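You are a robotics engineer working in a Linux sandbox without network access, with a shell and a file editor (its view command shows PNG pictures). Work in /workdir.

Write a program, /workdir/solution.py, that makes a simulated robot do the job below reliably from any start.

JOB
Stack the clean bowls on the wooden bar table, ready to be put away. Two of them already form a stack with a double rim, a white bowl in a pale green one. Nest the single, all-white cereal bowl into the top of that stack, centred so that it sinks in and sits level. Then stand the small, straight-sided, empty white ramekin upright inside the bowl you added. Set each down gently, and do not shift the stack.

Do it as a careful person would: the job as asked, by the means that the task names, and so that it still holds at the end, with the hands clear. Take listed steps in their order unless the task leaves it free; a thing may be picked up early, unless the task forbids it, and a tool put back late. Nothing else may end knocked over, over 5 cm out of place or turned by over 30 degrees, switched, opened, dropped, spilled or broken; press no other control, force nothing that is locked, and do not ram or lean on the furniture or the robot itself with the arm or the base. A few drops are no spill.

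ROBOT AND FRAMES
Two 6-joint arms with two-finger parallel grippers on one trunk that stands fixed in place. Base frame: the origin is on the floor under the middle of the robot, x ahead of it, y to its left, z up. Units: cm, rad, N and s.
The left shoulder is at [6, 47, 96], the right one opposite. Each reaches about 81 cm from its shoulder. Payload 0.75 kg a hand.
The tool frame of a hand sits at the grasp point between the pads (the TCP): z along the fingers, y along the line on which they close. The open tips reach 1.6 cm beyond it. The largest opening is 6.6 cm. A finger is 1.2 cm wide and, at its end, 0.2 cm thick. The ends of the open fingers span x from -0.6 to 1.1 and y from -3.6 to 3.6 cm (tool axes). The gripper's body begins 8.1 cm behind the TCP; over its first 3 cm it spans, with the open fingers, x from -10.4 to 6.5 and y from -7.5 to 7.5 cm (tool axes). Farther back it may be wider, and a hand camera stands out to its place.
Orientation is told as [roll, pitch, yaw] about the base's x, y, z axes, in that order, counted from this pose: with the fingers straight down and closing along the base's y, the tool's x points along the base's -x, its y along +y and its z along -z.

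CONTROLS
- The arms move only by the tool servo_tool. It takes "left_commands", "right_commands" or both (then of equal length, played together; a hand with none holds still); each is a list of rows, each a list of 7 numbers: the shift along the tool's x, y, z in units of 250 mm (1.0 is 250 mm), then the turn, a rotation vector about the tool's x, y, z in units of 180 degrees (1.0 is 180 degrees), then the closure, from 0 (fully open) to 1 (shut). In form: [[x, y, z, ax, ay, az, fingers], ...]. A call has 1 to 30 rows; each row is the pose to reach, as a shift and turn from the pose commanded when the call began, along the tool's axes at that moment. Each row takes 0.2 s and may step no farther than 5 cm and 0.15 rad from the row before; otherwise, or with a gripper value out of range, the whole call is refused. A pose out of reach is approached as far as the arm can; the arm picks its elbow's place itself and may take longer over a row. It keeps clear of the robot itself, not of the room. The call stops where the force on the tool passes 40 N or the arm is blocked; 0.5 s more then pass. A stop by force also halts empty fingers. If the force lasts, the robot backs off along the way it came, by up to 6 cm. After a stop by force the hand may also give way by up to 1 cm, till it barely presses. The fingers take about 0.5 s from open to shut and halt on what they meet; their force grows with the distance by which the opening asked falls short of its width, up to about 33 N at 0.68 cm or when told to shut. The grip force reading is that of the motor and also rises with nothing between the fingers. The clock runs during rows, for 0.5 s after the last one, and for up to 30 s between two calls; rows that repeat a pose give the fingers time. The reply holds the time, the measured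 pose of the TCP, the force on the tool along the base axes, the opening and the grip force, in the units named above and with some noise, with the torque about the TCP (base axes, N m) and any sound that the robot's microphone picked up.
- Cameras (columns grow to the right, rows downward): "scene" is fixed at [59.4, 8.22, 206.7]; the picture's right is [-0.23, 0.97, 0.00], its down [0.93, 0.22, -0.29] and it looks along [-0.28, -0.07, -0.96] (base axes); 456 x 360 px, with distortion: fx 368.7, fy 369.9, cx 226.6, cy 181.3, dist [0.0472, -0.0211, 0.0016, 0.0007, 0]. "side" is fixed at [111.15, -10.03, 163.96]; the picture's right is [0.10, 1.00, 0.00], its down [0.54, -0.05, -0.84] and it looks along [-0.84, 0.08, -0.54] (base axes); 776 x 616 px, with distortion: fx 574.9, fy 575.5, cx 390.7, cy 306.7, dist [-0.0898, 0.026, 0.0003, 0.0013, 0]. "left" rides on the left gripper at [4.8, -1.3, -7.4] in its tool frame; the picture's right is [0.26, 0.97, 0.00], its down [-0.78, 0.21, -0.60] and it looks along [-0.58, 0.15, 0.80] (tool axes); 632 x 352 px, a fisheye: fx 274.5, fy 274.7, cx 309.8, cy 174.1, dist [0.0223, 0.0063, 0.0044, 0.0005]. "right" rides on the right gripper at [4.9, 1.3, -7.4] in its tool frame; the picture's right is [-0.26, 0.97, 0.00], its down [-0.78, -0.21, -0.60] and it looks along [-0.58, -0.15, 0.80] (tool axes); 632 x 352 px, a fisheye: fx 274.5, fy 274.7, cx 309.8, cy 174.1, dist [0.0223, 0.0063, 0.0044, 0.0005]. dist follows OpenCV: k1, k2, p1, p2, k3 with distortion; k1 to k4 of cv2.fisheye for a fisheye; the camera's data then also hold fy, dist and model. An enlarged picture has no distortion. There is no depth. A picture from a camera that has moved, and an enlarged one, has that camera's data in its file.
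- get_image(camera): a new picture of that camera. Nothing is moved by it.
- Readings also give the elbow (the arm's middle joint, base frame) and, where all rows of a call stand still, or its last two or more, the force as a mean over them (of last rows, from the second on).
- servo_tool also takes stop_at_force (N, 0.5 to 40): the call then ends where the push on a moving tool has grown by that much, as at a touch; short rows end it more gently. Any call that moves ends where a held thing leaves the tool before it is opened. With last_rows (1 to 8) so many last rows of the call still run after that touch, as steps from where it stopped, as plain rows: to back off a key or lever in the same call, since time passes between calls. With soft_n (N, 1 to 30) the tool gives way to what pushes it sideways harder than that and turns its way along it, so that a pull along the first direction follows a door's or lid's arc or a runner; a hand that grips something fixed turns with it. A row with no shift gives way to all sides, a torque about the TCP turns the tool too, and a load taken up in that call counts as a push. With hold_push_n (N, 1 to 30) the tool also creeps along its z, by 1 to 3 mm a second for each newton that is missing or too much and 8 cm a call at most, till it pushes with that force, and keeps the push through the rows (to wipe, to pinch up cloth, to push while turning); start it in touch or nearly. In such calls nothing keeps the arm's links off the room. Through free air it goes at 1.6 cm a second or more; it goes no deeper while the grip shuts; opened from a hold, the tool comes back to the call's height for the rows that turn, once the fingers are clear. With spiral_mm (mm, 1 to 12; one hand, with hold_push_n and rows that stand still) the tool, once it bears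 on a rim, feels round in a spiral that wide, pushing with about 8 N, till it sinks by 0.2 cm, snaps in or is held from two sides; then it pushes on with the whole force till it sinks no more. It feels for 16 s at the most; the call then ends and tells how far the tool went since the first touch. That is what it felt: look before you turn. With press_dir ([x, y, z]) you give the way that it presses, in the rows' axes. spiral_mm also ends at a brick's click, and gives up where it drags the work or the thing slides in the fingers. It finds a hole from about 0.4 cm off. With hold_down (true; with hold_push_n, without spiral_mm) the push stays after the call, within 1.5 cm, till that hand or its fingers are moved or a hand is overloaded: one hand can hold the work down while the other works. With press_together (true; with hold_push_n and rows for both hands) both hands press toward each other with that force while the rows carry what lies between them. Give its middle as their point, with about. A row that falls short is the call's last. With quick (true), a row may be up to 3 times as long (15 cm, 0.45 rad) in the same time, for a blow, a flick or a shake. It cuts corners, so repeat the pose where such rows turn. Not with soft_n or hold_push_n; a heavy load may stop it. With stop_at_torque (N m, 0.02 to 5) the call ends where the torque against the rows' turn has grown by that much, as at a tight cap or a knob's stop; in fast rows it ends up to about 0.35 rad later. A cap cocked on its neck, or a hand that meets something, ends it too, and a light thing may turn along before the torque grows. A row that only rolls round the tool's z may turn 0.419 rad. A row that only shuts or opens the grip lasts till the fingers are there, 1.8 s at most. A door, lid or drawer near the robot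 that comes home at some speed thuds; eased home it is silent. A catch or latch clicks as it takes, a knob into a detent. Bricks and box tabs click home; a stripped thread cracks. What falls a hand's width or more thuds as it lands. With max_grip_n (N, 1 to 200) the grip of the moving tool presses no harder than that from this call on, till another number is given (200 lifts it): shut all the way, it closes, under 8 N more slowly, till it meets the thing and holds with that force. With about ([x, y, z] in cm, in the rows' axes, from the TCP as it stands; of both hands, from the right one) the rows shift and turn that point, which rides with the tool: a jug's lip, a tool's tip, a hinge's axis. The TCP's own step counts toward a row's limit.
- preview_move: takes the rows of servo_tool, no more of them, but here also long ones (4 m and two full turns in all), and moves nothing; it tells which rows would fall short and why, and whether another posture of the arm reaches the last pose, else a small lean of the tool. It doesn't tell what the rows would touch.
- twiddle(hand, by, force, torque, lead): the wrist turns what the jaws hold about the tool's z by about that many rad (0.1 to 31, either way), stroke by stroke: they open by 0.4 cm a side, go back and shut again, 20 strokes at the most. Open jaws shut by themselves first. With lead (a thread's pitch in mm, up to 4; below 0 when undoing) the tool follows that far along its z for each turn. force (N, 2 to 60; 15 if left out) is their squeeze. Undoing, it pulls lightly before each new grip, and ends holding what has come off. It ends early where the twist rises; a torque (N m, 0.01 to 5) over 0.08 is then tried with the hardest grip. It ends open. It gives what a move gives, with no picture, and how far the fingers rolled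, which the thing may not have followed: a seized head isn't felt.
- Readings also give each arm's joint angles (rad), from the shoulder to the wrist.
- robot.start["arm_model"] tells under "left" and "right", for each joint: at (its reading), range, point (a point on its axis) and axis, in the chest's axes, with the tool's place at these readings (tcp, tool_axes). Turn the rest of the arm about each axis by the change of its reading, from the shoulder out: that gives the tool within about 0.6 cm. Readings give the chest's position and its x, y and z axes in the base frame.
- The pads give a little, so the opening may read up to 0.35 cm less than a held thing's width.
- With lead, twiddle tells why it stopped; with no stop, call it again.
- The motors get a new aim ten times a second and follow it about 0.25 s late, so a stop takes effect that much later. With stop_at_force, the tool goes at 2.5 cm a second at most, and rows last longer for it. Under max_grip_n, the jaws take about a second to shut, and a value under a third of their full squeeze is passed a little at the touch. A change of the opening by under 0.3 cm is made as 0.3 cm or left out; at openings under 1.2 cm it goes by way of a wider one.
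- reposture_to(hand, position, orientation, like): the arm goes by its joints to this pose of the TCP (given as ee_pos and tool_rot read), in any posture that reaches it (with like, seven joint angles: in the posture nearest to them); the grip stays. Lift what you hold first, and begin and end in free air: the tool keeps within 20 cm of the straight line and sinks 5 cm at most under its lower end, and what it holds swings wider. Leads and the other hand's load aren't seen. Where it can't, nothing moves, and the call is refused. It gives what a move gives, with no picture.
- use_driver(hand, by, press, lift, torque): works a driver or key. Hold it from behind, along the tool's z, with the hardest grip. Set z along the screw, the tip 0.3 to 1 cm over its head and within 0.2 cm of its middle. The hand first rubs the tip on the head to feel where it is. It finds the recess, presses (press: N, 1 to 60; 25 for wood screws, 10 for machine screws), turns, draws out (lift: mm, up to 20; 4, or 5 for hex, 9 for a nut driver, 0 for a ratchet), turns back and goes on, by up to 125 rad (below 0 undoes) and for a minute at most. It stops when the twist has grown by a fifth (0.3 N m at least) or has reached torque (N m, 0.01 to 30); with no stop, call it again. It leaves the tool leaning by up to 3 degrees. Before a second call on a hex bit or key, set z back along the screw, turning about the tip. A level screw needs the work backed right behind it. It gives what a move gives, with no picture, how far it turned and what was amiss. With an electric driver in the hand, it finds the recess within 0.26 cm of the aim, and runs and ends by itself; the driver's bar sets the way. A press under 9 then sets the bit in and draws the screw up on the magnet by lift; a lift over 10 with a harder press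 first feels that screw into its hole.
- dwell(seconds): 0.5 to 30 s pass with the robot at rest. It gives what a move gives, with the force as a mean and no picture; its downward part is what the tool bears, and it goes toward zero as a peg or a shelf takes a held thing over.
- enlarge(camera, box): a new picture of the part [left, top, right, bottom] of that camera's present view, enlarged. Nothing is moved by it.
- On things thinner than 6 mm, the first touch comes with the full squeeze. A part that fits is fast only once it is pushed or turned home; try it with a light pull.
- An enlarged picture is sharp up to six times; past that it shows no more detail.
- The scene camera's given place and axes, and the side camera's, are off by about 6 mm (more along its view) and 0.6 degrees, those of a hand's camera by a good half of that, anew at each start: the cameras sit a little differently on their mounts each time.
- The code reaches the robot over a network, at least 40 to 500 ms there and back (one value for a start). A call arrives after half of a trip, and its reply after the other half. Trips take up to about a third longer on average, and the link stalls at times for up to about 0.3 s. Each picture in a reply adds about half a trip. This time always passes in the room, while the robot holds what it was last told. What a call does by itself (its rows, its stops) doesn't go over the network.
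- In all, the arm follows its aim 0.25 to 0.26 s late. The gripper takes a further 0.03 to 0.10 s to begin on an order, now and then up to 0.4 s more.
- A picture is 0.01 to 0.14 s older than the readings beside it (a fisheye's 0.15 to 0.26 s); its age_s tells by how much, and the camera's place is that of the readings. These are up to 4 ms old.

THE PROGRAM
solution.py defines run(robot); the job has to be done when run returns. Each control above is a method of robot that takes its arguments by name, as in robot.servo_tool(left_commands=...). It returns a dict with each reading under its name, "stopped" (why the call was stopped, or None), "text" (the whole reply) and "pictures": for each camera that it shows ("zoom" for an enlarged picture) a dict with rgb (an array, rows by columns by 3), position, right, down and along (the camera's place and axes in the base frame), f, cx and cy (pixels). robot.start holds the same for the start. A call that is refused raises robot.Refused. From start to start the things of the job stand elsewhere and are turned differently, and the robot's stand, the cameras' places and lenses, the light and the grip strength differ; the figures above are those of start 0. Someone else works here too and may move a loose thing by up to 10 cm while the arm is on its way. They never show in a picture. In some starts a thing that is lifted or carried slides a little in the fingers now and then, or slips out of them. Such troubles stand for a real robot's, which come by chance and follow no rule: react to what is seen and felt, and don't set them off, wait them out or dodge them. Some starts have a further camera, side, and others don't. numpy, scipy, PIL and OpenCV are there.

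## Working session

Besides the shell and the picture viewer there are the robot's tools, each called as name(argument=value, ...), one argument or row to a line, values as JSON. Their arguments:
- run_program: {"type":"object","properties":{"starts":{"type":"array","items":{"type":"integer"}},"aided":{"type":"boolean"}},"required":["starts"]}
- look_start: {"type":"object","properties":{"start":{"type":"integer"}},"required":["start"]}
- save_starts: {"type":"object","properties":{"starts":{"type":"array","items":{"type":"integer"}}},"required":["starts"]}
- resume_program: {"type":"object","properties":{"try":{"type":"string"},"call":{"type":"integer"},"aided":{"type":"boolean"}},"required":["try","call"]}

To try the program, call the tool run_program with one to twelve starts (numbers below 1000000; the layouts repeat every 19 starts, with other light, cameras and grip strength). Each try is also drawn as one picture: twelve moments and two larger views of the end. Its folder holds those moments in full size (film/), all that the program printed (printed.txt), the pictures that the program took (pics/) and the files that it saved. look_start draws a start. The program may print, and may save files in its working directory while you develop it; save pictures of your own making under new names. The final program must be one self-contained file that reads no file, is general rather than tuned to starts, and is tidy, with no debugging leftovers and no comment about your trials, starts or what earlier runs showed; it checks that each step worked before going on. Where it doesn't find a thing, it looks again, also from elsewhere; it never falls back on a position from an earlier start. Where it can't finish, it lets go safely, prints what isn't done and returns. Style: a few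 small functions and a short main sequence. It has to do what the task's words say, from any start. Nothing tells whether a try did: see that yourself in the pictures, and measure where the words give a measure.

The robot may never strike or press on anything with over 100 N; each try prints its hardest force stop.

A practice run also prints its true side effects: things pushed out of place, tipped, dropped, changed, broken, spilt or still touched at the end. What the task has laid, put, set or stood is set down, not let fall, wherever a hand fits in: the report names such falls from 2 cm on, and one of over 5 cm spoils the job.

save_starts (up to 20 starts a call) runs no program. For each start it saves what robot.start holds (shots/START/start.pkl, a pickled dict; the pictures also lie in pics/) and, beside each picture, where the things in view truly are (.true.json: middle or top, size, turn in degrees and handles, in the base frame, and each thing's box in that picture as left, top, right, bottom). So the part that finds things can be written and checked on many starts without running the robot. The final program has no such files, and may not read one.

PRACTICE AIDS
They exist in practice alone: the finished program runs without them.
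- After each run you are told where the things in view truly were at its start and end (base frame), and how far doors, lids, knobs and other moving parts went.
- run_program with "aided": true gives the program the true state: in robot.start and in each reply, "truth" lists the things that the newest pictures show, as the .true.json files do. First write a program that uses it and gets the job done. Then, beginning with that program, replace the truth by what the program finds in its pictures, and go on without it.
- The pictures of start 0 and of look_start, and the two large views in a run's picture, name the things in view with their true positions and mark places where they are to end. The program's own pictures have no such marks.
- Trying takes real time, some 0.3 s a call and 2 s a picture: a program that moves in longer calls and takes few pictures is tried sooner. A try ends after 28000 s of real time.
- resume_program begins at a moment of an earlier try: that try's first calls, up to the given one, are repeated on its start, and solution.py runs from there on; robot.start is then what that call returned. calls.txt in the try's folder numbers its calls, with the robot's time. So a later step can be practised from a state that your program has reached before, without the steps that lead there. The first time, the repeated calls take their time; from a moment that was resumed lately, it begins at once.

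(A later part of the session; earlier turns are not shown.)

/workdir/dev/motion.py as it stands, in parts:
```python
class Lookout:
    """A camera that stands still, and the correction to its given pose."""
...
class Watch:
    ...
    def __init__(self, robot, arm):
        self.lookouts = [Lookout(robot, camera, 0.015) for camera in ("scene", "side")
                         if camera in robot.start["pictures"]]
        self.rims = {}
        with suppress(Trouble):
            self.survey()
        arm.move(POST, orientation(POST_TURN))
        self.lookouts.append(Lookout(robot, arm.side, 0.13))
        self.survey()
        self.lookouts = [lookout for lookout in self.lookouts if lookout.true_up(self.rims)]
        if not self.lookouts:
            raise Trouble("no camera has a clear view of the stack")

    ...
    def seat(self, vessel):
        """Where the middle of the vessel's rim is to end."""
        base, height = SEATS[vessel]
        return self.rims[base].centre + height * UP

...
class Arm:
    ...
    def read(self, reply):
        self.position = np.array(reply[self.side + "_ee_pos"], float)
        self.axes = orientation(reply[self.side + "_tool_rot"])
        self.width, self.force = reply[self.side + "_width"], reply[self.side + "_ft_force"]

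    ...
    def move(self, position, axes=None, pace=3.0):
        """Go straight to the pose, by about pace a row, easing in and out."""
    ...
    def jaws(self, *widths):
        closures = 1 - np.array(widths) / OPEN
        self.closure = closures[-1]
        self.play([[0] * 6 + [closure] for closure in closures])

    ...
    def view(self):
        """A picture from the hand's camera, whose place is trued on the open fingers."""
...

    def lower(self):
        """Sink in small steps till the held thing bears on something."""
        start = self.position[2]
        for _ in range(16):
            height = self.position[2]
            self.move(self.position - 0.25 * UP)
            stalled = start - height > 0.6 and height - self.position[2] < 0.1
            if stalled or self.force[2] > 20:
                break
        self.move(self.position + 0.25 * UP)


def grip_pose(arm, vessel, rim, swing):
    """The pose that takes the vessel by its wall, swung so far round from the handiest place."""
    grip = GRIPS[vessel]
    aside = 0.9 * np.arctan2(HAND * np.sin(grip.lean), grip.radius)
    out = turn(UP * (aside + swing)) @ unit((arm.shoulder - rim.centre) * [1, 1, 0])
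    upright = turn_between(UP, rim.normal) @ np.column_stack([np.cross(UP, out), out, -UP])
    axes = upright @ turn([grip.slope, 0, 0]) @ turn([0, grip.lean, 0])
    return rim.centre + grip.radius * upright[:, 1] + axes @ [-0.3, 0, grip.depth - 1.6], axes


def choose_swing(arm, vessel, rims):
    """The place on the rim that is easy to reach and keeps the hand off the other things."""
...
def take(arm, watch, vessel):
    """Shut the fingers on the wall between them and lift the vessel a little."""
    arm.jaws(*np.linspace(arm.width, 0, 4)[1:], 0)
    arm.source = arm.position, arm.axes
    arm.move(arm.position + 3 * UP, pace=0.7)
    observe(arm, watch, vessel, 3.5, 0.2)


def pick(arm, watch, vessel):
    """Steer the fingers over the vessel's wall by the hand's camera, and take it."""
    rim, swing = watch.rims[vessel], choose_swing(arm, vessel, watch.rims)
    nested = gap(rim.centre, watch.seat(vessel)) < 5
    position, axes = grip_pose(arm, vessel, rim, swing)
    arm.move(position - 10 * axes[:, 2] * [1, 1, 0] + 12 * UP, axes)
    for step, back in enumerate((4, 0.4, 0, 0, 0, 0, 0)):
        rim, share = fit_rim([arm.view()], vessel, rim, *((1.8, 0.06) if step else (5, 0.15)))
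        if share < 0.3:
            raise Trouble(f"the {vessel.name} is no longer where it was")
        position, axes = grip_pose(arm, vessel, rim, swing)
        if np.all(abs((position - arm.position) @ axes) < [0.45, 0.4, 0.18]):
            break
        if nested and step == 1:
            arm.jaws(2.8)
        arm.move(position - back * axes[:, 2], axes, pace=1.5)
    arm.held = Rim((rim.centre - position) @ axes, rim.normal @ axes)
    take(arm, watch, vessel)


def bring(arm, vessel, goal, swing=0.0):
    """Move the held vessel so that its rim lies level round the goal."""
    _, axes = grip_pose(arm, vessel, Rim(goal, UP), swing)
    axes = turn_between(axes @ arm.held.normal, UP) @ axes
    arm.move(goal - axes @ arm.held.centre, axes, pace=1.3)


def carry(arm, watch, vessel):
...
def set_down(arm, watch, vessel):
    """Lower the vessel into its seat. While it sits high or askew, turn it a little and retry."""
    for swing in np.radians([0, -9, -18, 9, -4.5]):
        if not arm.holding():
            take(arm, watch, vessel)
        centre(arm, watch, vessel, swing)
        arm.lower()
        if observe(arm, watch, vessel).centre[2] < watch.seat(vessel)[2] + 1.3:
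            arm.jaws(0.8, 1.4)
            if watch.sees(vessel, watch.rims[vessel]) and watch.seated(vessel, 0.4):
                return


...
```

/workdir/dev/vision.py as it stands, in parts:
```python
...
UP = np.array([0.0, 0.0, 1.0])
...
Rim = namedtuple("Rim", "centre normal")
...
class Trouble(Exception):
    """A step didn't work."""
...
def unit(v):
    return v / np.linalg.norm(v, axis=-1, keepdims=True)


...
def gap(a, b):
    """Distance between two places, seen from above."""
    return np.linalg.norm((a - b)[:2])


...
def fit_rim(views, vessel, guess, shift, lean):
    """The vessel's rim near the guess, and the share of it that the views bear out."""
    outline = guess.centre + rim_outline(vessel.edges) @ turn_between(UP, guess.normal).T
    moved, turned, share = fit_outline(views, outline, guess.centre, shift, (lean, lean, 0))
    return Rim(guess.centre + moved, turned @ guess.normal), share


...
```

```bash
cd /workdir; ls runs; cat runs/009_start0/trace.txt | cut -c1-250
```

```text
002_start0
003_start0
004_start0
005_start0
006_start0
007_start0
009_start0
  fit[search] stack sc#2 c[ 45.25  -1.85 108.63] n[-0.  0.] dg1.6 share 0.32 [0.31] | true [51.0, 17.0, 104.0] t0 y90.0 err [ -5.74 -18.85   1.53] 
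  fit[search] stack sc#3 c[ 50.56  17.71 107.01] n[ 0.01 -0.01] dg0.2 share 1.00 [1.] | true [51.0, 17.0, 104.0] t0 y90.0 err [-0.47  0.73 -0.09] 
  fit[search] bowl sc#5 c[ 44.66  -2.17 105.98] n[ 0.01 -0.  ] dg0.3 share 1.00 [1.] | true [45.0, -3.0, 103.1] t0 y90.0 err [-0.36  0.83 -0.22] 
  fit[search] ramekin sc#7 c[ 33.37  19.11 103.99] n[ 0.01 -0.  ] dg0.3 share 0.98 [0.98] | true [33.8, 18.4, 102.1] t0 y-4.0 err [-0.45  0.72 -0.23] 
#8 t12.9 __init__ n20 d[  1.31  27.05 -25.14] r108 p[28.93, -19.91, 140.55] F[-6.4, -6.3, -18.3] w6.6 g0.0 q6 2.381 
  outline[true_up] scene shift[ 1.4   1.39 -0.61] turn[-0.8   0.85  0.16] share 0.97
  fit[true_up] stack sc#10 c[ 50.66  17.73 107.66] n[ 0. -0.] dg0.6 share 1.00 [1.] | true [51.0, 17.0, 104.0] t0 y90.0 err [-0.34  0.73  0.56] 
  outline[true_up] side shift[ 0.51 -0.26  0.41] turn[-0.32 -0.23 -0.17] share 0.91
  fit[true_up] stack si#12 c[ 50.63  17.67 107.1 ] n[ 0. -0.] dg0.1 share 0.84 [0.85] | true [51.0, 17.0, 104.0] t0 y90.0 err [-0.37  0.67 -0.  ] 
  outline[true_up] right shift[ 0.75 -1.28  0.38] turn[ 3.22  5.63 -0.27] share 0.92
  fit[true_up] stack ri#14 c[ 50.5   17.31 107.32] n[-0. -0.] dg0.5 share 0.64 [0.65] | true [51.0, 17.0, 104.0] t0 y90.0 err [-0.5   0.31  0.22] 
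  swing 0 pitch 0
#15 t25.1 pick n16 d[ -7.73 -39.93  -2.71] r49 p[37.7, 7.34, 118.05] F[-10.0, 14.6, -11.3] w6.6 g0.1 q6 1.56 
  outline[view] left shift[0.41 0.23 0.11] turn[ 0.  0. -0.] share 0.92
  fit[pick] bowl le#16 c[ 45.97  -1.3  104.58] n[-0.03 -0.1 ] dg2.3 share 0.77 [0.77] | true [45.0, -3.0, 103.1] t0 y90.0 err [ 1.06  2.01 -1.6 ] 
#17 t29.1 pick n9 d[-0.78  1.81  9.41] r9 p[40.46, 5.05, 109.56] F[-0.3, 0.6, 6.1] w6.6 g0.0 q6 1.585 
  outline[view] left shift[-0. -0.  0.] turn[ 0.  0. -0.] share 0.94
  fit[pick] bowl le#18 c[ 45.76  -2.14 104.94] n[-0.03 -0.1 ] dg0.9 share 0.54 [0.54] | true [45.0, -3.0, 103.1] t0 y90.0 err [ 0.85  1.15 -1.25] 
#19 t32.2 pick n5 d[ 0.47 -0.02  3.82] r1 p[41.18, 3.94, 106.03] F[1.6, -1.5, 6.6] w6.6 g0.0 q6 1.588 
  outline[view] left shift[ 0. -0. -0.] turn[ 0.  0. -0.] share 0.95
  fit[pick] bowl le#20 c[ 45.61  -2.49 104.99] n[-0.03 -0.1 ] dg0.4 share 0.51 [0.51] | true [45.0, -3.0, 103.1] t0 y90.0 err [ 0.72  0.8  -1.19] 
#21 t35.1 pick n3 d[ 0.33 -0.33  0.48] r1 p[41.2, 3.41, 105.28] F[-13.2, 17.3, -8.5] w6.6 g0.0 q6 1.587 
  outline[view] left shift[-0. -0. -0.] turn[ 0.  0. -0.] share 0.96
  fit[pick] bowl le#22 c[ 45.58  -2.56 105.04] n[-0.03 -0.1 ] dg0.1 share 0.52 [0.52] | true [45.0, -3.0, 103.1] t0 y90.0 err [ 0.68  0.74 -1.14] 
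#23 t37.9 pick n3 d[ 0.01 -0.25 -0.39] r1 p[41.2, 3.25, 105.42] F[-11.1, 14.8, -7.2] w6.6 g0.0 q6 1.58 
  outline[view] left shift[ 0.  0. -0.] turn[ 0.  0. -0.] share 0.95
  fit[pick] bowl le#24 c[ 45.6   -2.57 105.03] n[-0.03 -0.1 ] dg0.0 share 0.53 [0.53] | true [45.0, -3.0, 103.1] t0 y90.0 err [ 0.7   0.73 -1.15] 
#25 t40.6 pick n3 d[-0.09 -0.1  -0.28] r1 p[41.3, 3.19, 105.54] F[-9.4, 13.4, -8.9] w6.6 g0.0 q6 1.578 
  outline[view] left shift[-0.  0.  0.] turn[ 0.  0. -0.] share 0.95
  fit[pick] bowl le#26 c[ 45.6   -2.56 105.06] n[-0.03 -0.09] dg0.0 share 0.53 [0.53] | true [45.0, -3.0, 103.1] t0 y90.0 err [ 0.7   0.73 -1.13] 
#27 t43.3 pick n3 d[-0.05  0.05 -0.23] r0 p[41.29, 3.16, 105.59] F[-6.4, 7.6, -6.4] w6.6 g0.0 q6 1.58 
  outline[view] left shift[-0. -0.  0.] turn[ 0.  0. -0.] share 0.95
  fit[pick] bowl le#28 c[ 45.61  -2.55 105.05] n[-0.03 -0.09] dg0.0 share 0.53 [0.53] | true [45.0, -3.0, 103.1] t0 y90.0 err [ 0.71  0.74 -1.13] 
#29 t46.1 pick n3 d[-0.08  0.09 -0.18] r0 p[41.3, 3.14, 105.31] F[10.1, -14.2, 7.2] w6.6 g0.1 q6 1.585 
#30 t48.5 take n4 d[0. 0. 0.] r0 p[41.33, 3.18, 105.31] F[-0.4, 1.5, -0.4] w0.36 g33.9 q6 1.585 
#31 t50.9 take n7 d[-0.23 -1.11 -2.78] r2 p[41.34, 3.28, 107.02] F[-2.5, 2.4, -10.6] w0.36 g33.2 q6 1.585 
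  fit[take] bowl sc,si,ri#34 c[ 43.56  -2.48 108.2 ] n[-0.09 -0.01] dg2.8 share 0.61 [0.53 0.92 0.36] | true [44.2, -3.3, 105.1] t5 y80.0 err [-0.36  0.85  0.01] 
#35 t57.0 carry n10 d[-5.54  0.59 -7.84] r7 p[43.16, 9.08, 114.06] F[3.0, -4.7, -7.3] w0.36 g32.7 q6 1.531 
  fit[carry] bowl sc,si,ri#38 c[ 45.69   3.63 115.94] n[-0.08  0.1 ] dg0.1 share 0.61 [0.38 0.92 0.53] | true [46.4, 2.6, 112.9] t7 y83.0 err [-0.45  0.73 -0.04] 
#39 t63.5 carry n13 d[-11.59   6.59  -3.72] r16 p[46.62, 22.63, 114.9] F[18.8, -11.1, 8.1] w0.36 g33.1 q6 1.517 
  fit[carry] bowl sc,si,ri#42 c[ 50.59  18.08 115.7 ] n[-0.01  0.02] dg0.5 share 0.62 [0.29 0.93 0.62] | true [51.2, 17.3, 112.8] t1 y96.0 err [-0.58  0.73 -0.2 ] 
  fit[carry] stack sc,si,ri#45 c[ 50.53  17.71 107.05] n[ 0. -0.] dg0.1 share 0.38 [0.28 0.53 0.34] | true [51.0, 17.0, 104.0] t0 y90.0 err [-0.47  0.72 -0.05] 
#46 t71.5 centre n5 d[0.32 1.05 3.19] r1 p[46.66, 22.46, 111.56] F[17.6, -9.1, 6.4] w0.36 g33.2 q6 1.531 
  fit[centre] bowl sc,si,ri#49 c[ 50.8   17.96 112.2 ] n[ 0.01 -0.  ] dg0.1 share 0.68 [0.53 0.94 0.56] | true [51.3, 17.2, 109.2] t1 y97.0 err [-0.53  0.76 -0.1 ] 
#50 t75.9 centre n4 d[0.31 0.73 1.86] r1 p[46.42, 22.24, 109.49] F[18.1, -10.4, 5.4] w0.36 g33.2 q6 1.534 
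  fit[centre] bowl sc,si,ri#53 c[ 50.59  17.73 110.2 ] n[0. 0.] dg0.1 share 0.77 [0.85 0.92 0.56] | true [51.1, 17.0, 107.2] t0 y97.0 err [-0.52  0.72 -0.1 ] 
#54 t80.4 lower n3 d[0.   0.08 0.24] r0 p[46.41, 22.2, 109.34] F[16.8, -9.2, 5.9] w0.36 g33.3 q6 1.534 
#55 t81.9 lower n3 d[0.   0.08 0.24] r0 p[46.36, 22.23, 108.99] F[17.1, -10.2, 4.8] w0.36 g33.3 q6 1.534 
#56 t83.5 lower n3 d[0.   0.08 0.24] r0 p[46.42, 22.2, 108.86] F[16.2, -8.7, 4.5] w0.36 g33.3 q6 1.534 
#57 t85.1 lower n3 d[0.   0.08 0.24] r0 p[46.36, 22.24, 108.44] F[13.4, -7.0, 0.3] w0.36 g32.6 q6 1.534 
#58 t86.6 lower n3 d[0.   0.08 0.24] r0 p[46.38, 22.22, 108.39] F[16.8, -9.2, 3.9] w0.36 g33.1 q6 1.534 
#59 t88.3 lower n3 d[ 0.   -0.08 -0.24] r0 p[46.33, 22.23, 108.41] F[3.6, -1.9, -7.3] w0.36 g32.9 q6 1.534 
  fit[set_down] bowl sc,si,ri#62 c[ 50.56  17.71 109.2 ] n[0. 0.] dg0.1 share 0.78 [0.86 0.9  0.56] | true [51.0, 17.0, 106.1] t0 y98.0 err [-0.46  0.7   0.  ] sage [51.0, 17.0, 104.0] y90.0
#63 t92.6 set_down n2 d[0. 0. 0.] r0 p[46.27, 22.19, 108.89] F[11.1, -6.3, 3.5] w1.39 g0.7 q6 1.536 
  fit[set_down] bowl sc,si,ri#66 c[ 50.58  17.69 108.15] n[-0. -0.] dg1.1 share 0.77 [0.85 0.94 0.53] | true [51.0, 17.0, 105.1] t0 y90.0 err [-0.42  0.7  -0.05] sage [51.0, 17.0, 104.1] y90.0
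#67 t96.6 withdraw n1 d[0. 0. 0.] r0 p[46.26, 22.19, 108.97] F[5.7, -3.7, -0.2] w1.39 g0.4 q6 1.536 
#68 t99.0 withdraw n7 d[ 0.  0. -5.] r0 p[44.82, 22.99, 113.48] F[0.6, -1.3, -8.2] w1.37 g0.0 q6 1.538 
#69 t101.2 withdraw n6 d[ 0.22  5.58 -7.96] r0 p[38.04, 27.21, 119.64] F[10.4, -7.4, 9.3] w1.37 g0.1 q6 1.538 
#70 t102.7 withdraw n1 d[0. 0. 0.] r0 p[37.94, 27.27, 119.57] F[5.9, -4.8, 2.2] w6.6 g0.0 q6 1.538 
#71 t106.1 withdraw n12 d[-12.15  17.66  -2.7 ] r60 p[30.04, 47.4, 115.93] F[10.0, 0.1, 7.8] w6.6 g0.0 q6 -0.033 
  fit[locate] bowl sc,si,ri#74 c[ 50.58  17.68 108.15] n[-0. -0.] dg0.9 share 0.86 [0.97 0.97 0.63] | true [51.0, 17.0, 105.1] t0 y90.0 err [-0.42  0.69 -0.05] sage [51.0, 17.0, 104.1] y90.0
  swing 0 pitch 0
#75 t114.0 pick n21 d[  2.63 -23.4    0.35] r114 p[27.2, 23.84, 115.73] F[7.6, -1.8, 4.9] w6.6 g0.0 q6 2.466 
  outline[view] left shift[-0.   -0.    0.01] turn[ 0.  0. -0.] share 0.80
  fit[pick] ramekin le#76 c[ 34.32  19.84 102.77] n[ 0.01 -0.1 ] dg1.9 share 0.86 [0.86] | true [33.8, 18.4, 102.1] t0 y-4.0 err [ 0.5   1.66 -1.44] 
#77 t118.2 pick n10 d[-3.36 -1.02 10.12] r5 p[29.24, 20.81, 106.33] F[0.8, 1.9, 5.4] w6.6 g0.1 q6 2.513 
  outline[view] left shift[ 0.01 -0.01 -0.04] turn[-0.  0.  0.] share 0.70
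  fit[pick] ramekin le#78 c[ 34.14  18.81 103.17] n[-0.  -0.1] dg1.1 share 0.88 [0.88] | true [33.8, 18.4, 102.1] t0 y-4.0 err [ 0.34  0.62 -1.04] 
#79 t121.4 pick n5 d[0.69 0.37 4.34] r2 p[30.25, 17.9, 103.09] F[-1.5, 2.8, 3.2] w6.6 g0.1 q6 2.512 
  outline[view] left shift[ 0.   -0.01 -0.01] turn[-0.  0. -0.] share 0.74
  fit[pick] ramekin le#80 c[ 34.16  18.4  103.45] n[-0.01 -0.1 ] dg0.5 share 0.75 [0.75] | true [33.8, 18.4, 102.1] t0 y-4.0 err [ 0.38  0.21 -0.76] 
#81 t124.5 pick n3 d[0.51 0.22 0.3 ] r1 p[30.1, 17.45, 102.83] F[-5.8, 5.9, -1.2] w6.6 g0.0 q6 2.496 
  outline[view] left shift[ 0.   -0.01 -0.  ] turn[-0.  0. -0.] share 0.75
  fit[pick] ramekin le#82 c[ 34.16  18.38 103.48] n[-0.01 -0.1 ] dg0.0 share 0.73 [0.73] | true [33.8, 18.4, 102.1] t0 y-4.0 err [ 0.37  0.19 -0.73] 
#83 t127.9 take n4 d[0. 0. 0.] r0 p[30.21, 17.31, 102.89] F[-4.3, 4.0, 0.4] w0.48 g32.9 q6 2.494 
#84 t130.3 take n7 d[ 1.72 -0.12 -2.46] r0 p[30.15, 17.23, 104.9] F[-0.2, -0.5, -8.8] w0.43 g32.9 q6 2.538 
  fit[take] ramekin sc,si,ri#87 c[ 33.14  18.85 106.23] n[0.04 0.04] dg1.5 share 0.51 [0.66 0.71 0.14] | true [33.3, 18.1, 103.9] t4 y-4.0 err [-0.25  0.66  0.22] 
#88 t137.1 carry n9 d[ 5.36 -2.55 -6.18] r4 p[32.33, 17.25, 113.85] F[-8.7, 6.6, -10.6] w0.43 g33.2 q6 2.641 
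  fit[carry] ramekin sc,si,ri#91 c[ 34.88  18.67 115.19] n[-0.02  0.04] dg0.5 share 0.44 [0.68 0.25 0.38] | true [35.3, 18.1, 113.1] t1 y-4.0 err [-0.38  0.47 -0.03] 
#92 t144.8 carry n15 d[  4.82 -14.32   5.41] r11 p[48.61, 15.88, 113.22] F[-16.7, 9.2, -12.5] w0.43 g33.0 q6 2.667 
  fit[carry] ramekin sc,si,ri#95 c[ 50.93  18.33 114.43] n[ 0.03 -0.01] dg0.6 share 0.46 [0.14 0.72 0.51] | true [51.4, 17.6, 112.3] t2 y6.0 err [-0.53  0.76  0.01] 
  fit[carry] bowl sc,si,ri#98 c[ 50.59  17.69 108.15] n[-0. -0.] dg0.0 share 0.60 [0.68 0.75 0.37] | true [51.0, 17.0, 105.1] t0 y90.0 err [-0.41  0.69 -0.05] 
#99 t153.5 centre n5 d[-0.93  0.82  2.35] r2 p[48.87, 15.05, 109.35] F[15.4, -9.6, 5.5] w0.43 g33.1 q6 2.66 
  fit[centre] ramekin sc,si,ri#102 c[ 51.3   17.52 110.66] n[ 0.03 -0.01] dg0.1 share 0.48 [0.47 0.66 0.3 ] | true [51.7, 16.9, 108.4] t2 y7.0 err [-0.46  0.64  0.14] 
#103 t158.3 centre n3 d[-0.82  0.57  0.4 ] r2 p[48.13, 15.17, 108.4] F[17.2, -10.4, 4.4] w0.43 g33.4 q6 2.649 
  fit[centre] ramekin sc,si,ri#106 c[ 50.61  17.68 109.81] n[0.01 0.  ] dg0.1 share 0.49 [0.53 0.67 0.27] | true [51.1, 17.0, 107.6] t0 y7.0 err [-0.51  0.68  0.09] 
#107 t162.9 lower n3 d[-0.13  0.03  0.21] r0 p[48.09, 15.17, 108.26] F[14.9, -9.7, 4.7] w0.43 g32.5 q6 2.648 
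#108 t164.6 lower n3 d[-0.13  0.03  0.21] r0 p[48.03, 15.15, 108.0] F[16.3, -9.5, 5.2] w0.43 g33.4 q6 2.648 
#109 t166.3 lower n3 d[-0.13  0.03  0.21] r0 p[48.03, 15.15, 107.76] F[14.5, -10.4, 4.2] w0.43 g33.2 q6 2.648 
#110 t167.9 lower n3 d[-0.13  0.03  0.21] r0 p[48.03, 15.14, 107.63] F[14.0, -10.4, 4.4] w0.43 g33.1 q6 2.646 
#111 t169.5 lower n3 d[-0.13  0.03  0.21] r0 p[48.03, 15.17, 107.39] F[12.8, -9.7, 5.0] w0.43 g33.1 q6 2.644 
#112 t171.1 lower n3 d[-0.13  0.03  0.21] r0 p[48.05, 15.16, 107.27] F[12.7, -9.4, 4.3] w0.43 g33.2 q6 2.642 
#113 t172.7 lower n3 d[-0.13  0.03  0.21] r0 p[48.06, 15.15, 107.03] F[12.4, -8.9, 3.7] w0.43 g32.9 q6 2.642 
#114 t174.3 lower n3 d[-0.13  0.03  0.21] r0 p[48.02, 15.2, 106.75] F[13.4, -9.0, 4.0] w0.43 g32.6 q6 2.641 
#115 t175.9 lower n3 d[-0.13  0.03  0.21] r0 p[48.0, 15.18, 106.54] F[12.4, -9.0, 3.9] w0.43 g33.1 q6 2.639 
#116 t177.4 lower n3 d[-0.13  0.03  0.21] r0 p[48.01, 15.19, 106.45] F[10.8, -6.6, 3.4] w0.43 g33.0 q6 2.637 
#117 t179.0 lower n3 d[ 0.13 -0.03 -0.21] r0 p[47.96, 15.2, 106.43] F[6.5, -3.8, -2.0] w0.43 g33.0 q6 2.637 
  fit[set_down] ramekin sc,si,ri#120 c[ 50.5   17.74 107.86] n[0.01 0.01] dg0.1 share 0.51 [0.57 0.67 0.28] | true [50.9, 17.0, 105.6] t1 y8.0 err [-0.42  0.72  0.14] sage [51.0, 17.0, 104.1] y90.0
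#121 t184.0 set_down n2 d[0. 0. 0.] r0 p[48.04, 15.29, 106.62] F[8.6, -4.1, -0.6] w1.42 g0.1 q6 2.632 
  fit[set_down] ramekin sc,si,ri#124 c[ 50.59  17.7  107.7 ] n[0.04 0.  ] dg0.2 share 0.50 [0.55 0.66 0.3 ] | true [51.0, 17.0, 105.5] t2 y7.0 err [-0.49  0.69  0.09] sage [51.0, 17.0, 104.1] y90.0
#125 t188.4 withdraw n1 d[0. 0. 0.] r0 p[47.96, 15.19, 106.73] F[3.1, -2.5, -2.6] w1.44 g0.1 q6 2.637 
#126 t190.9 withdraw n7 d[-0. -0. -5.] r0 p[46.09, 17.13, 110.45] F[2.2, -3.0, -5.8] w1.44 g0.1 q6 2.637 
#127 t193.1 withdraw n6 d[ -1.64   2.01 -11.42] r0 p[39.48, 22.19, 119.15] F[0.5, -0.9, -7.6] w1.44 g0.1 q6 2.653 
#128 t194.7 withdraw n1 d[0. 0. 0.] r0 p[39.49, 22.22, 119.34] F[-0.8, -0.7, -7.8] w6.6 g0.0 q6 2.651 
#129 t200.1 withdraw n22 d[-24.21  -4.34 -10.6 ] r122 p[30.16, 47.04, 116.04] F[8.8, -0.5, 7.8] w6.6 g0.0 q6 -0.014 
  fit[locate] ramekin sc,si,ri#132 c[ 50.61  17.7  107.71] n[0.04 0.  ] dg1.0 share 0.83 [0.84 0.96 0.69] | true [51.0, 17.0, 105.5] t2 y7.0 err [-0.47  0.7   0.09] sage [51.0, 17.0, 104.1] y90.0
>>> The bowl is nested in the stack, and the ramekin stands in it.
#133 t208.4 run n19 d[-34.86  -1.55 -11.39] r107 p[30.22, -46.65, 115.62] F[11.9, 1.5, 11.8] w6.6 g0.0 q6 0.012 
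```

View /workdir/runs/009_start0/film.png

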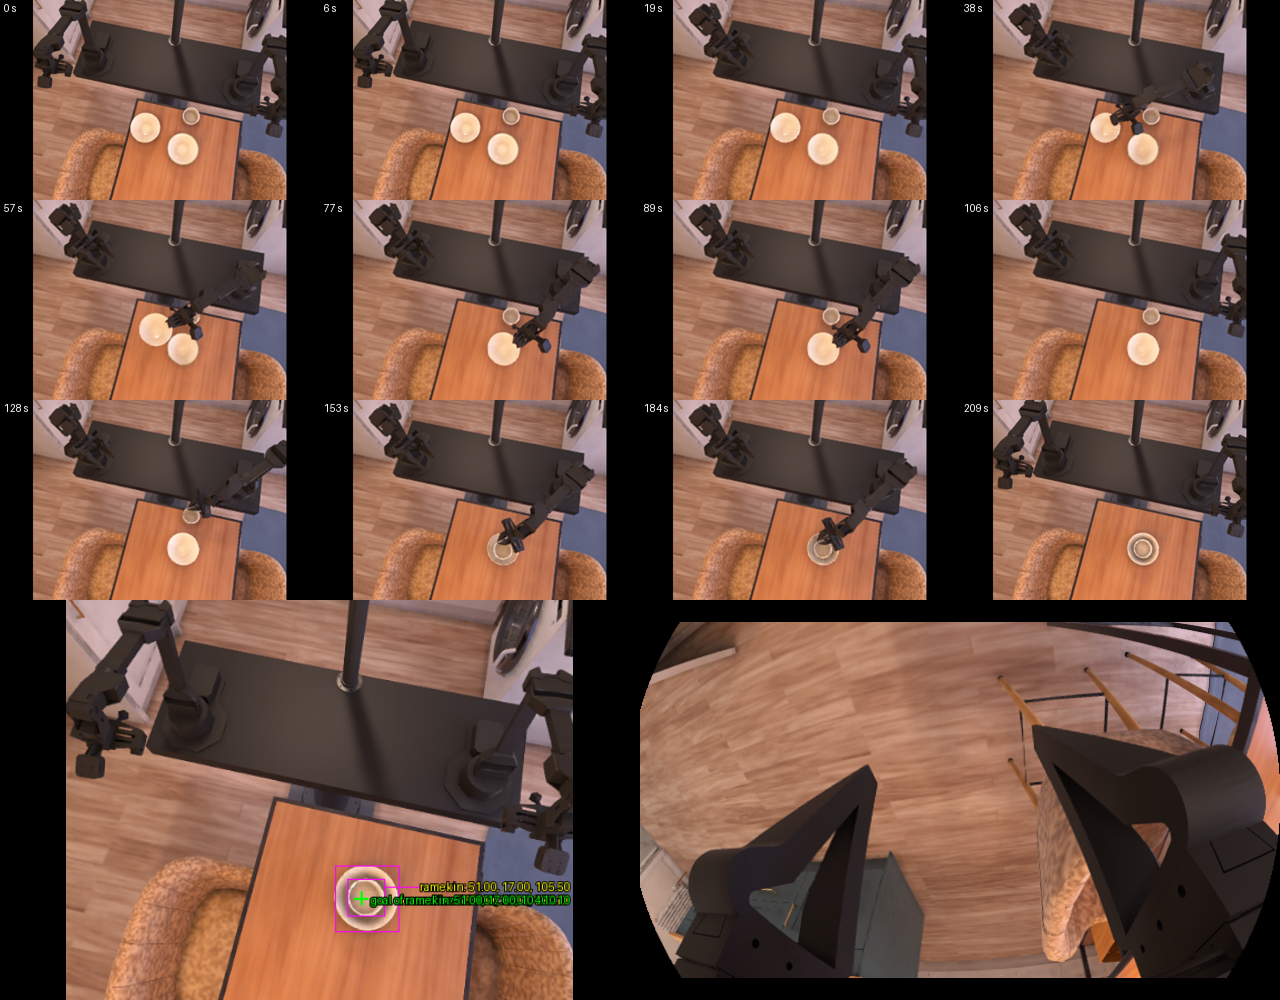

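```bash
cd /workdir/dev; python3 - <<'E'
m=open('motion.py').read()
old=m[m.index('    def lower(self):'):m.index('def grip_pose')]
new='''    def lower(self, depth):
        """Sink in small steps by that depth, or till the hand or its load bears on something."""
        start, friction = self.position[2], -np.inf
        for _ in range(20):
            height = self.position[2]
            if start - height > depth - 0.1:
                return
            self.move(self.position - 0.22 * UP)
            if start - self.position[2] < 0.6:
                friction = max(friction, self.force[2])
            if height - self.position[2] < 0.12 and self.force[2] > min(friction + 2.5, 20):
                break
        self.move(self.position + 0.25 * UP)


'''
m=m.replace(old,new)
old=m[m.index('def pick(arm'):m.index('def bring(')]
new='''def pick(arm, watch, vessel):
    """Steer the fingers over the vessel's wall by the hand's camera, and take it."""
    rim, swing = watch.rims[vessel], choose_swing(arm, vessel, watch.rims)
    position, axes = grip_pose(arm, vessel, rim, swing)
    arm.move(position - 10 * axes[:, 2] * [1, 1, 0] + 12 * UP, axes)
    for step in range(9):
        rim, share = fit_rim([arm.view()], vessel, rim, *((1.8, 0.06) if step else (5, 0.15)))
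        if share < 0.3:
            raise Trouble(f"the {vessel.name} is no longer where it was")
        position, axes = grip_pose(arm, vessel, rim, swing)
        height = (arm.position - position) @ rim.normal
        aside = gap(arm.position - height * rim.normal, position)
        if step == 1 and gap(rim.centre, watch.seat(vessel)) < 5:
            arm.jaws(2.8)
        if step == 0:
            arm.move(position + 4.5 * unit(rim.normal - axes[:, 2]), axes, pace=1.5)
        elif aside > 0.55 or not -0.3 < height < 2:
            arm.move(position + 1.3 * rim.normal, axes, pace=1.5)
        elif height > 0.2:
            arm.lower(height)
        else:
            arm.held = Rim((rim.centre - position) @ axes, rim.normal @ axes)
            return take(arm, watch, vessel)
    raise Trouble(f"the fingers could not be set on the {vessel.name}")


'''
m=m.replace(old,new)
m=m.replace('''        arm.lower()
        if observe''','''        arm.lower(3.2)
        if observe''').replace('''            arm.lower()''','''            arm.lower(3.5)''')
m=m.replace("Lookout(robot, camera, 0.015)","Lookout(robot, camera, 0)")
open('motion.py','w').write(m)
E
cat vision.py motion.py wrap.py > ../solution.py
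```

```text
(no output)
```

run_program(
  starts=[10,2,13,11],
  aided=true,
)

```text
start 10: the program ran to its end; ended at 298 s after 268 calls; force stops 0; side effects: none; picture: runs/010_start10/film.png
truly, at the start (base frame, cm): cereal bowl middle [45.0, -13.0, 103.1], turned 90.0 degrees; pantry bowl top [51.0, 7.0, 100.5], turned 90.0 degrees; ramekin middle [33.3, 9.1, 102.1], turned -4.0 degrees
truly, at the end (base frame, cm): cereal bowl middle [51.2, 7.3, 105.1], turned 127.0 degrees; pantry bowl top [51.2, 7.3, 100.5], turned 91.0 degrees; ramekin middle [51.2, 7.3, 105.5], turned 6.0 degrees
Looking again: a move was stopped: stopped in row 8 (left hand): the held thing left the tool; the commanded pose is now the measured one.
Looking again: a move was stopped: stopped in row 5 (left hand): the held thing left the tool; the commanded pose is now the measured one.
The bowl is nested in the stack, and the ramekin stands in it.

start 2: the program ran to its end; ended at 264 s after 225 calls; force stops 0; side effects: none; picture: runs/010_start2/film.png
truly, at the start (base frame, cm): cereal bowl middle [35.8, -6.3, 103.1], turned -95.0 degrees; pantry bowl top [51.0, 17.0, 100.5], turned 90.0 degrees; ramekin middle [33.9, 11.5, 102.1], turned 63.0 degrees; sage bowl middle [51.0, 17.0, 104.0], turned 90.0 degrees; cereal bowl middle [51.0, 17.0, 103.1], turned 90.0 degrees
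truly, at the end (base frame, cm): cereal bowl middle [50.9, 16.9, 105.1], turned -93.0 degrees; pantry bowl top [50.9, 16.9, 100.5], turned 87.0 degrees; ramekin middle [51.0, 16.9, 105.5], turned 74.0 degrees; sage bowl middle [50.9, 16.9, 104.1], turned 87.0 degrees; cereal bowl middle [50.9, 16.9, 103.1], turned 87.0 degrees
The bowl is nested in the stack, and the ramekin stands in it.

start 13: the program ran to its end; ended at 677 s after 530 calls; force stops 0; side effects: pantry bowl was pushed out of place; picture: runs/010_start13/film.png
truly, at the start (base frame, cm): cereal bowl middle [32.6, -16.3, 103.1], turned 98.0 degrees; pantry bowl top [46.0, 7.0, 100.5], turned 90.0 degrees; ramekin middle [31.6, 4.4, 102.1], turned -177.0 degrees; sage bowl middle [46.0, 7.0, 104.0], turned 90.0 degrees
truly, at the end (base frame, cm): cereal bowl middle [43.2, 8.0, 105.1], turned 90.0 degrees; pantry bowl top [43.2, 8.0, 100.5], turned 54.0 degrees; ramekin middle [43.3, 7.7, 105.4], turned 131.0 degrees; sage bowl middle [43.2, 8.0, 104.1], turned 54.0 degrees; cereal bowl middle [43.2, 8.0, 103.1], turned 54.0 degrees
Looking again: a move was stopped: stopped in row 1 (left hand): the held thing left the tool; the commanded pose is now the measured one.
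Looking again: the fingers could not be set on the ramekin.
Looking again: the bowl is not to be seen.
Looking again: the fingers could not be set on the ramekin.
Looking again: the bowl is not to be seen.
Looking again: the fingers could not be set on the ramekin.
Not put in place: the ramekin; the ramekin could not be seated.

start 11: the program ran to its end; ended at 450 s after 314 calls; force stops 0; side effects: flake dish tipped; flake dish on the floor; flake dish was dropped, not set down; picture: runs/010_start11/film.png
truly, at the start (base frame, cm): cereal bowl middle [40.0, -8.0, 103.1], turned 90.0 degrees; pantry bowl top [46.0, 12.0, 100.5], turned 90.0 degrees; ramekin middle [28.0, 13.3, 102.1], turned 80.0 degrees; sage bowl middle [46.0, 12.0, 104.0], turned 90.0 degrees; cereal bowl middle [46.0, 12.0, 103.1], turned 90.0 degrees
truly, at the end (base frame, cm): cereal bowl middle [46.7, 11.4, 105.1], turned 85.0 degrees; pantry bowl top [46.7, 11.4, 100.5], turned 85.0 degrees; ramekin middle [25.9, -10.3, 4.4], turned -9.0 degrees; sage bowl middle [46.7, 11.4, 104.1], turned 85.0 degrees; cereal bowl middle [46.7, 11.4, 103.1], turned 85.0 degrees
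Looking again: a move was stopped: stopped in row 6 (left hand): the held thing left the tool; the commanded pose is now the measured one.
Looking again: a move was stopped: stopped in row 6 (left hand): the held thing left the tool; the commanded pose is now the measured one.
Looking again: a move was stopped: stopped in row 9 (left hand): the held thing left the tool; the commanded pose is now the measured one.
Not put in place: the ramekin; the ramekin is not to be seen.
```

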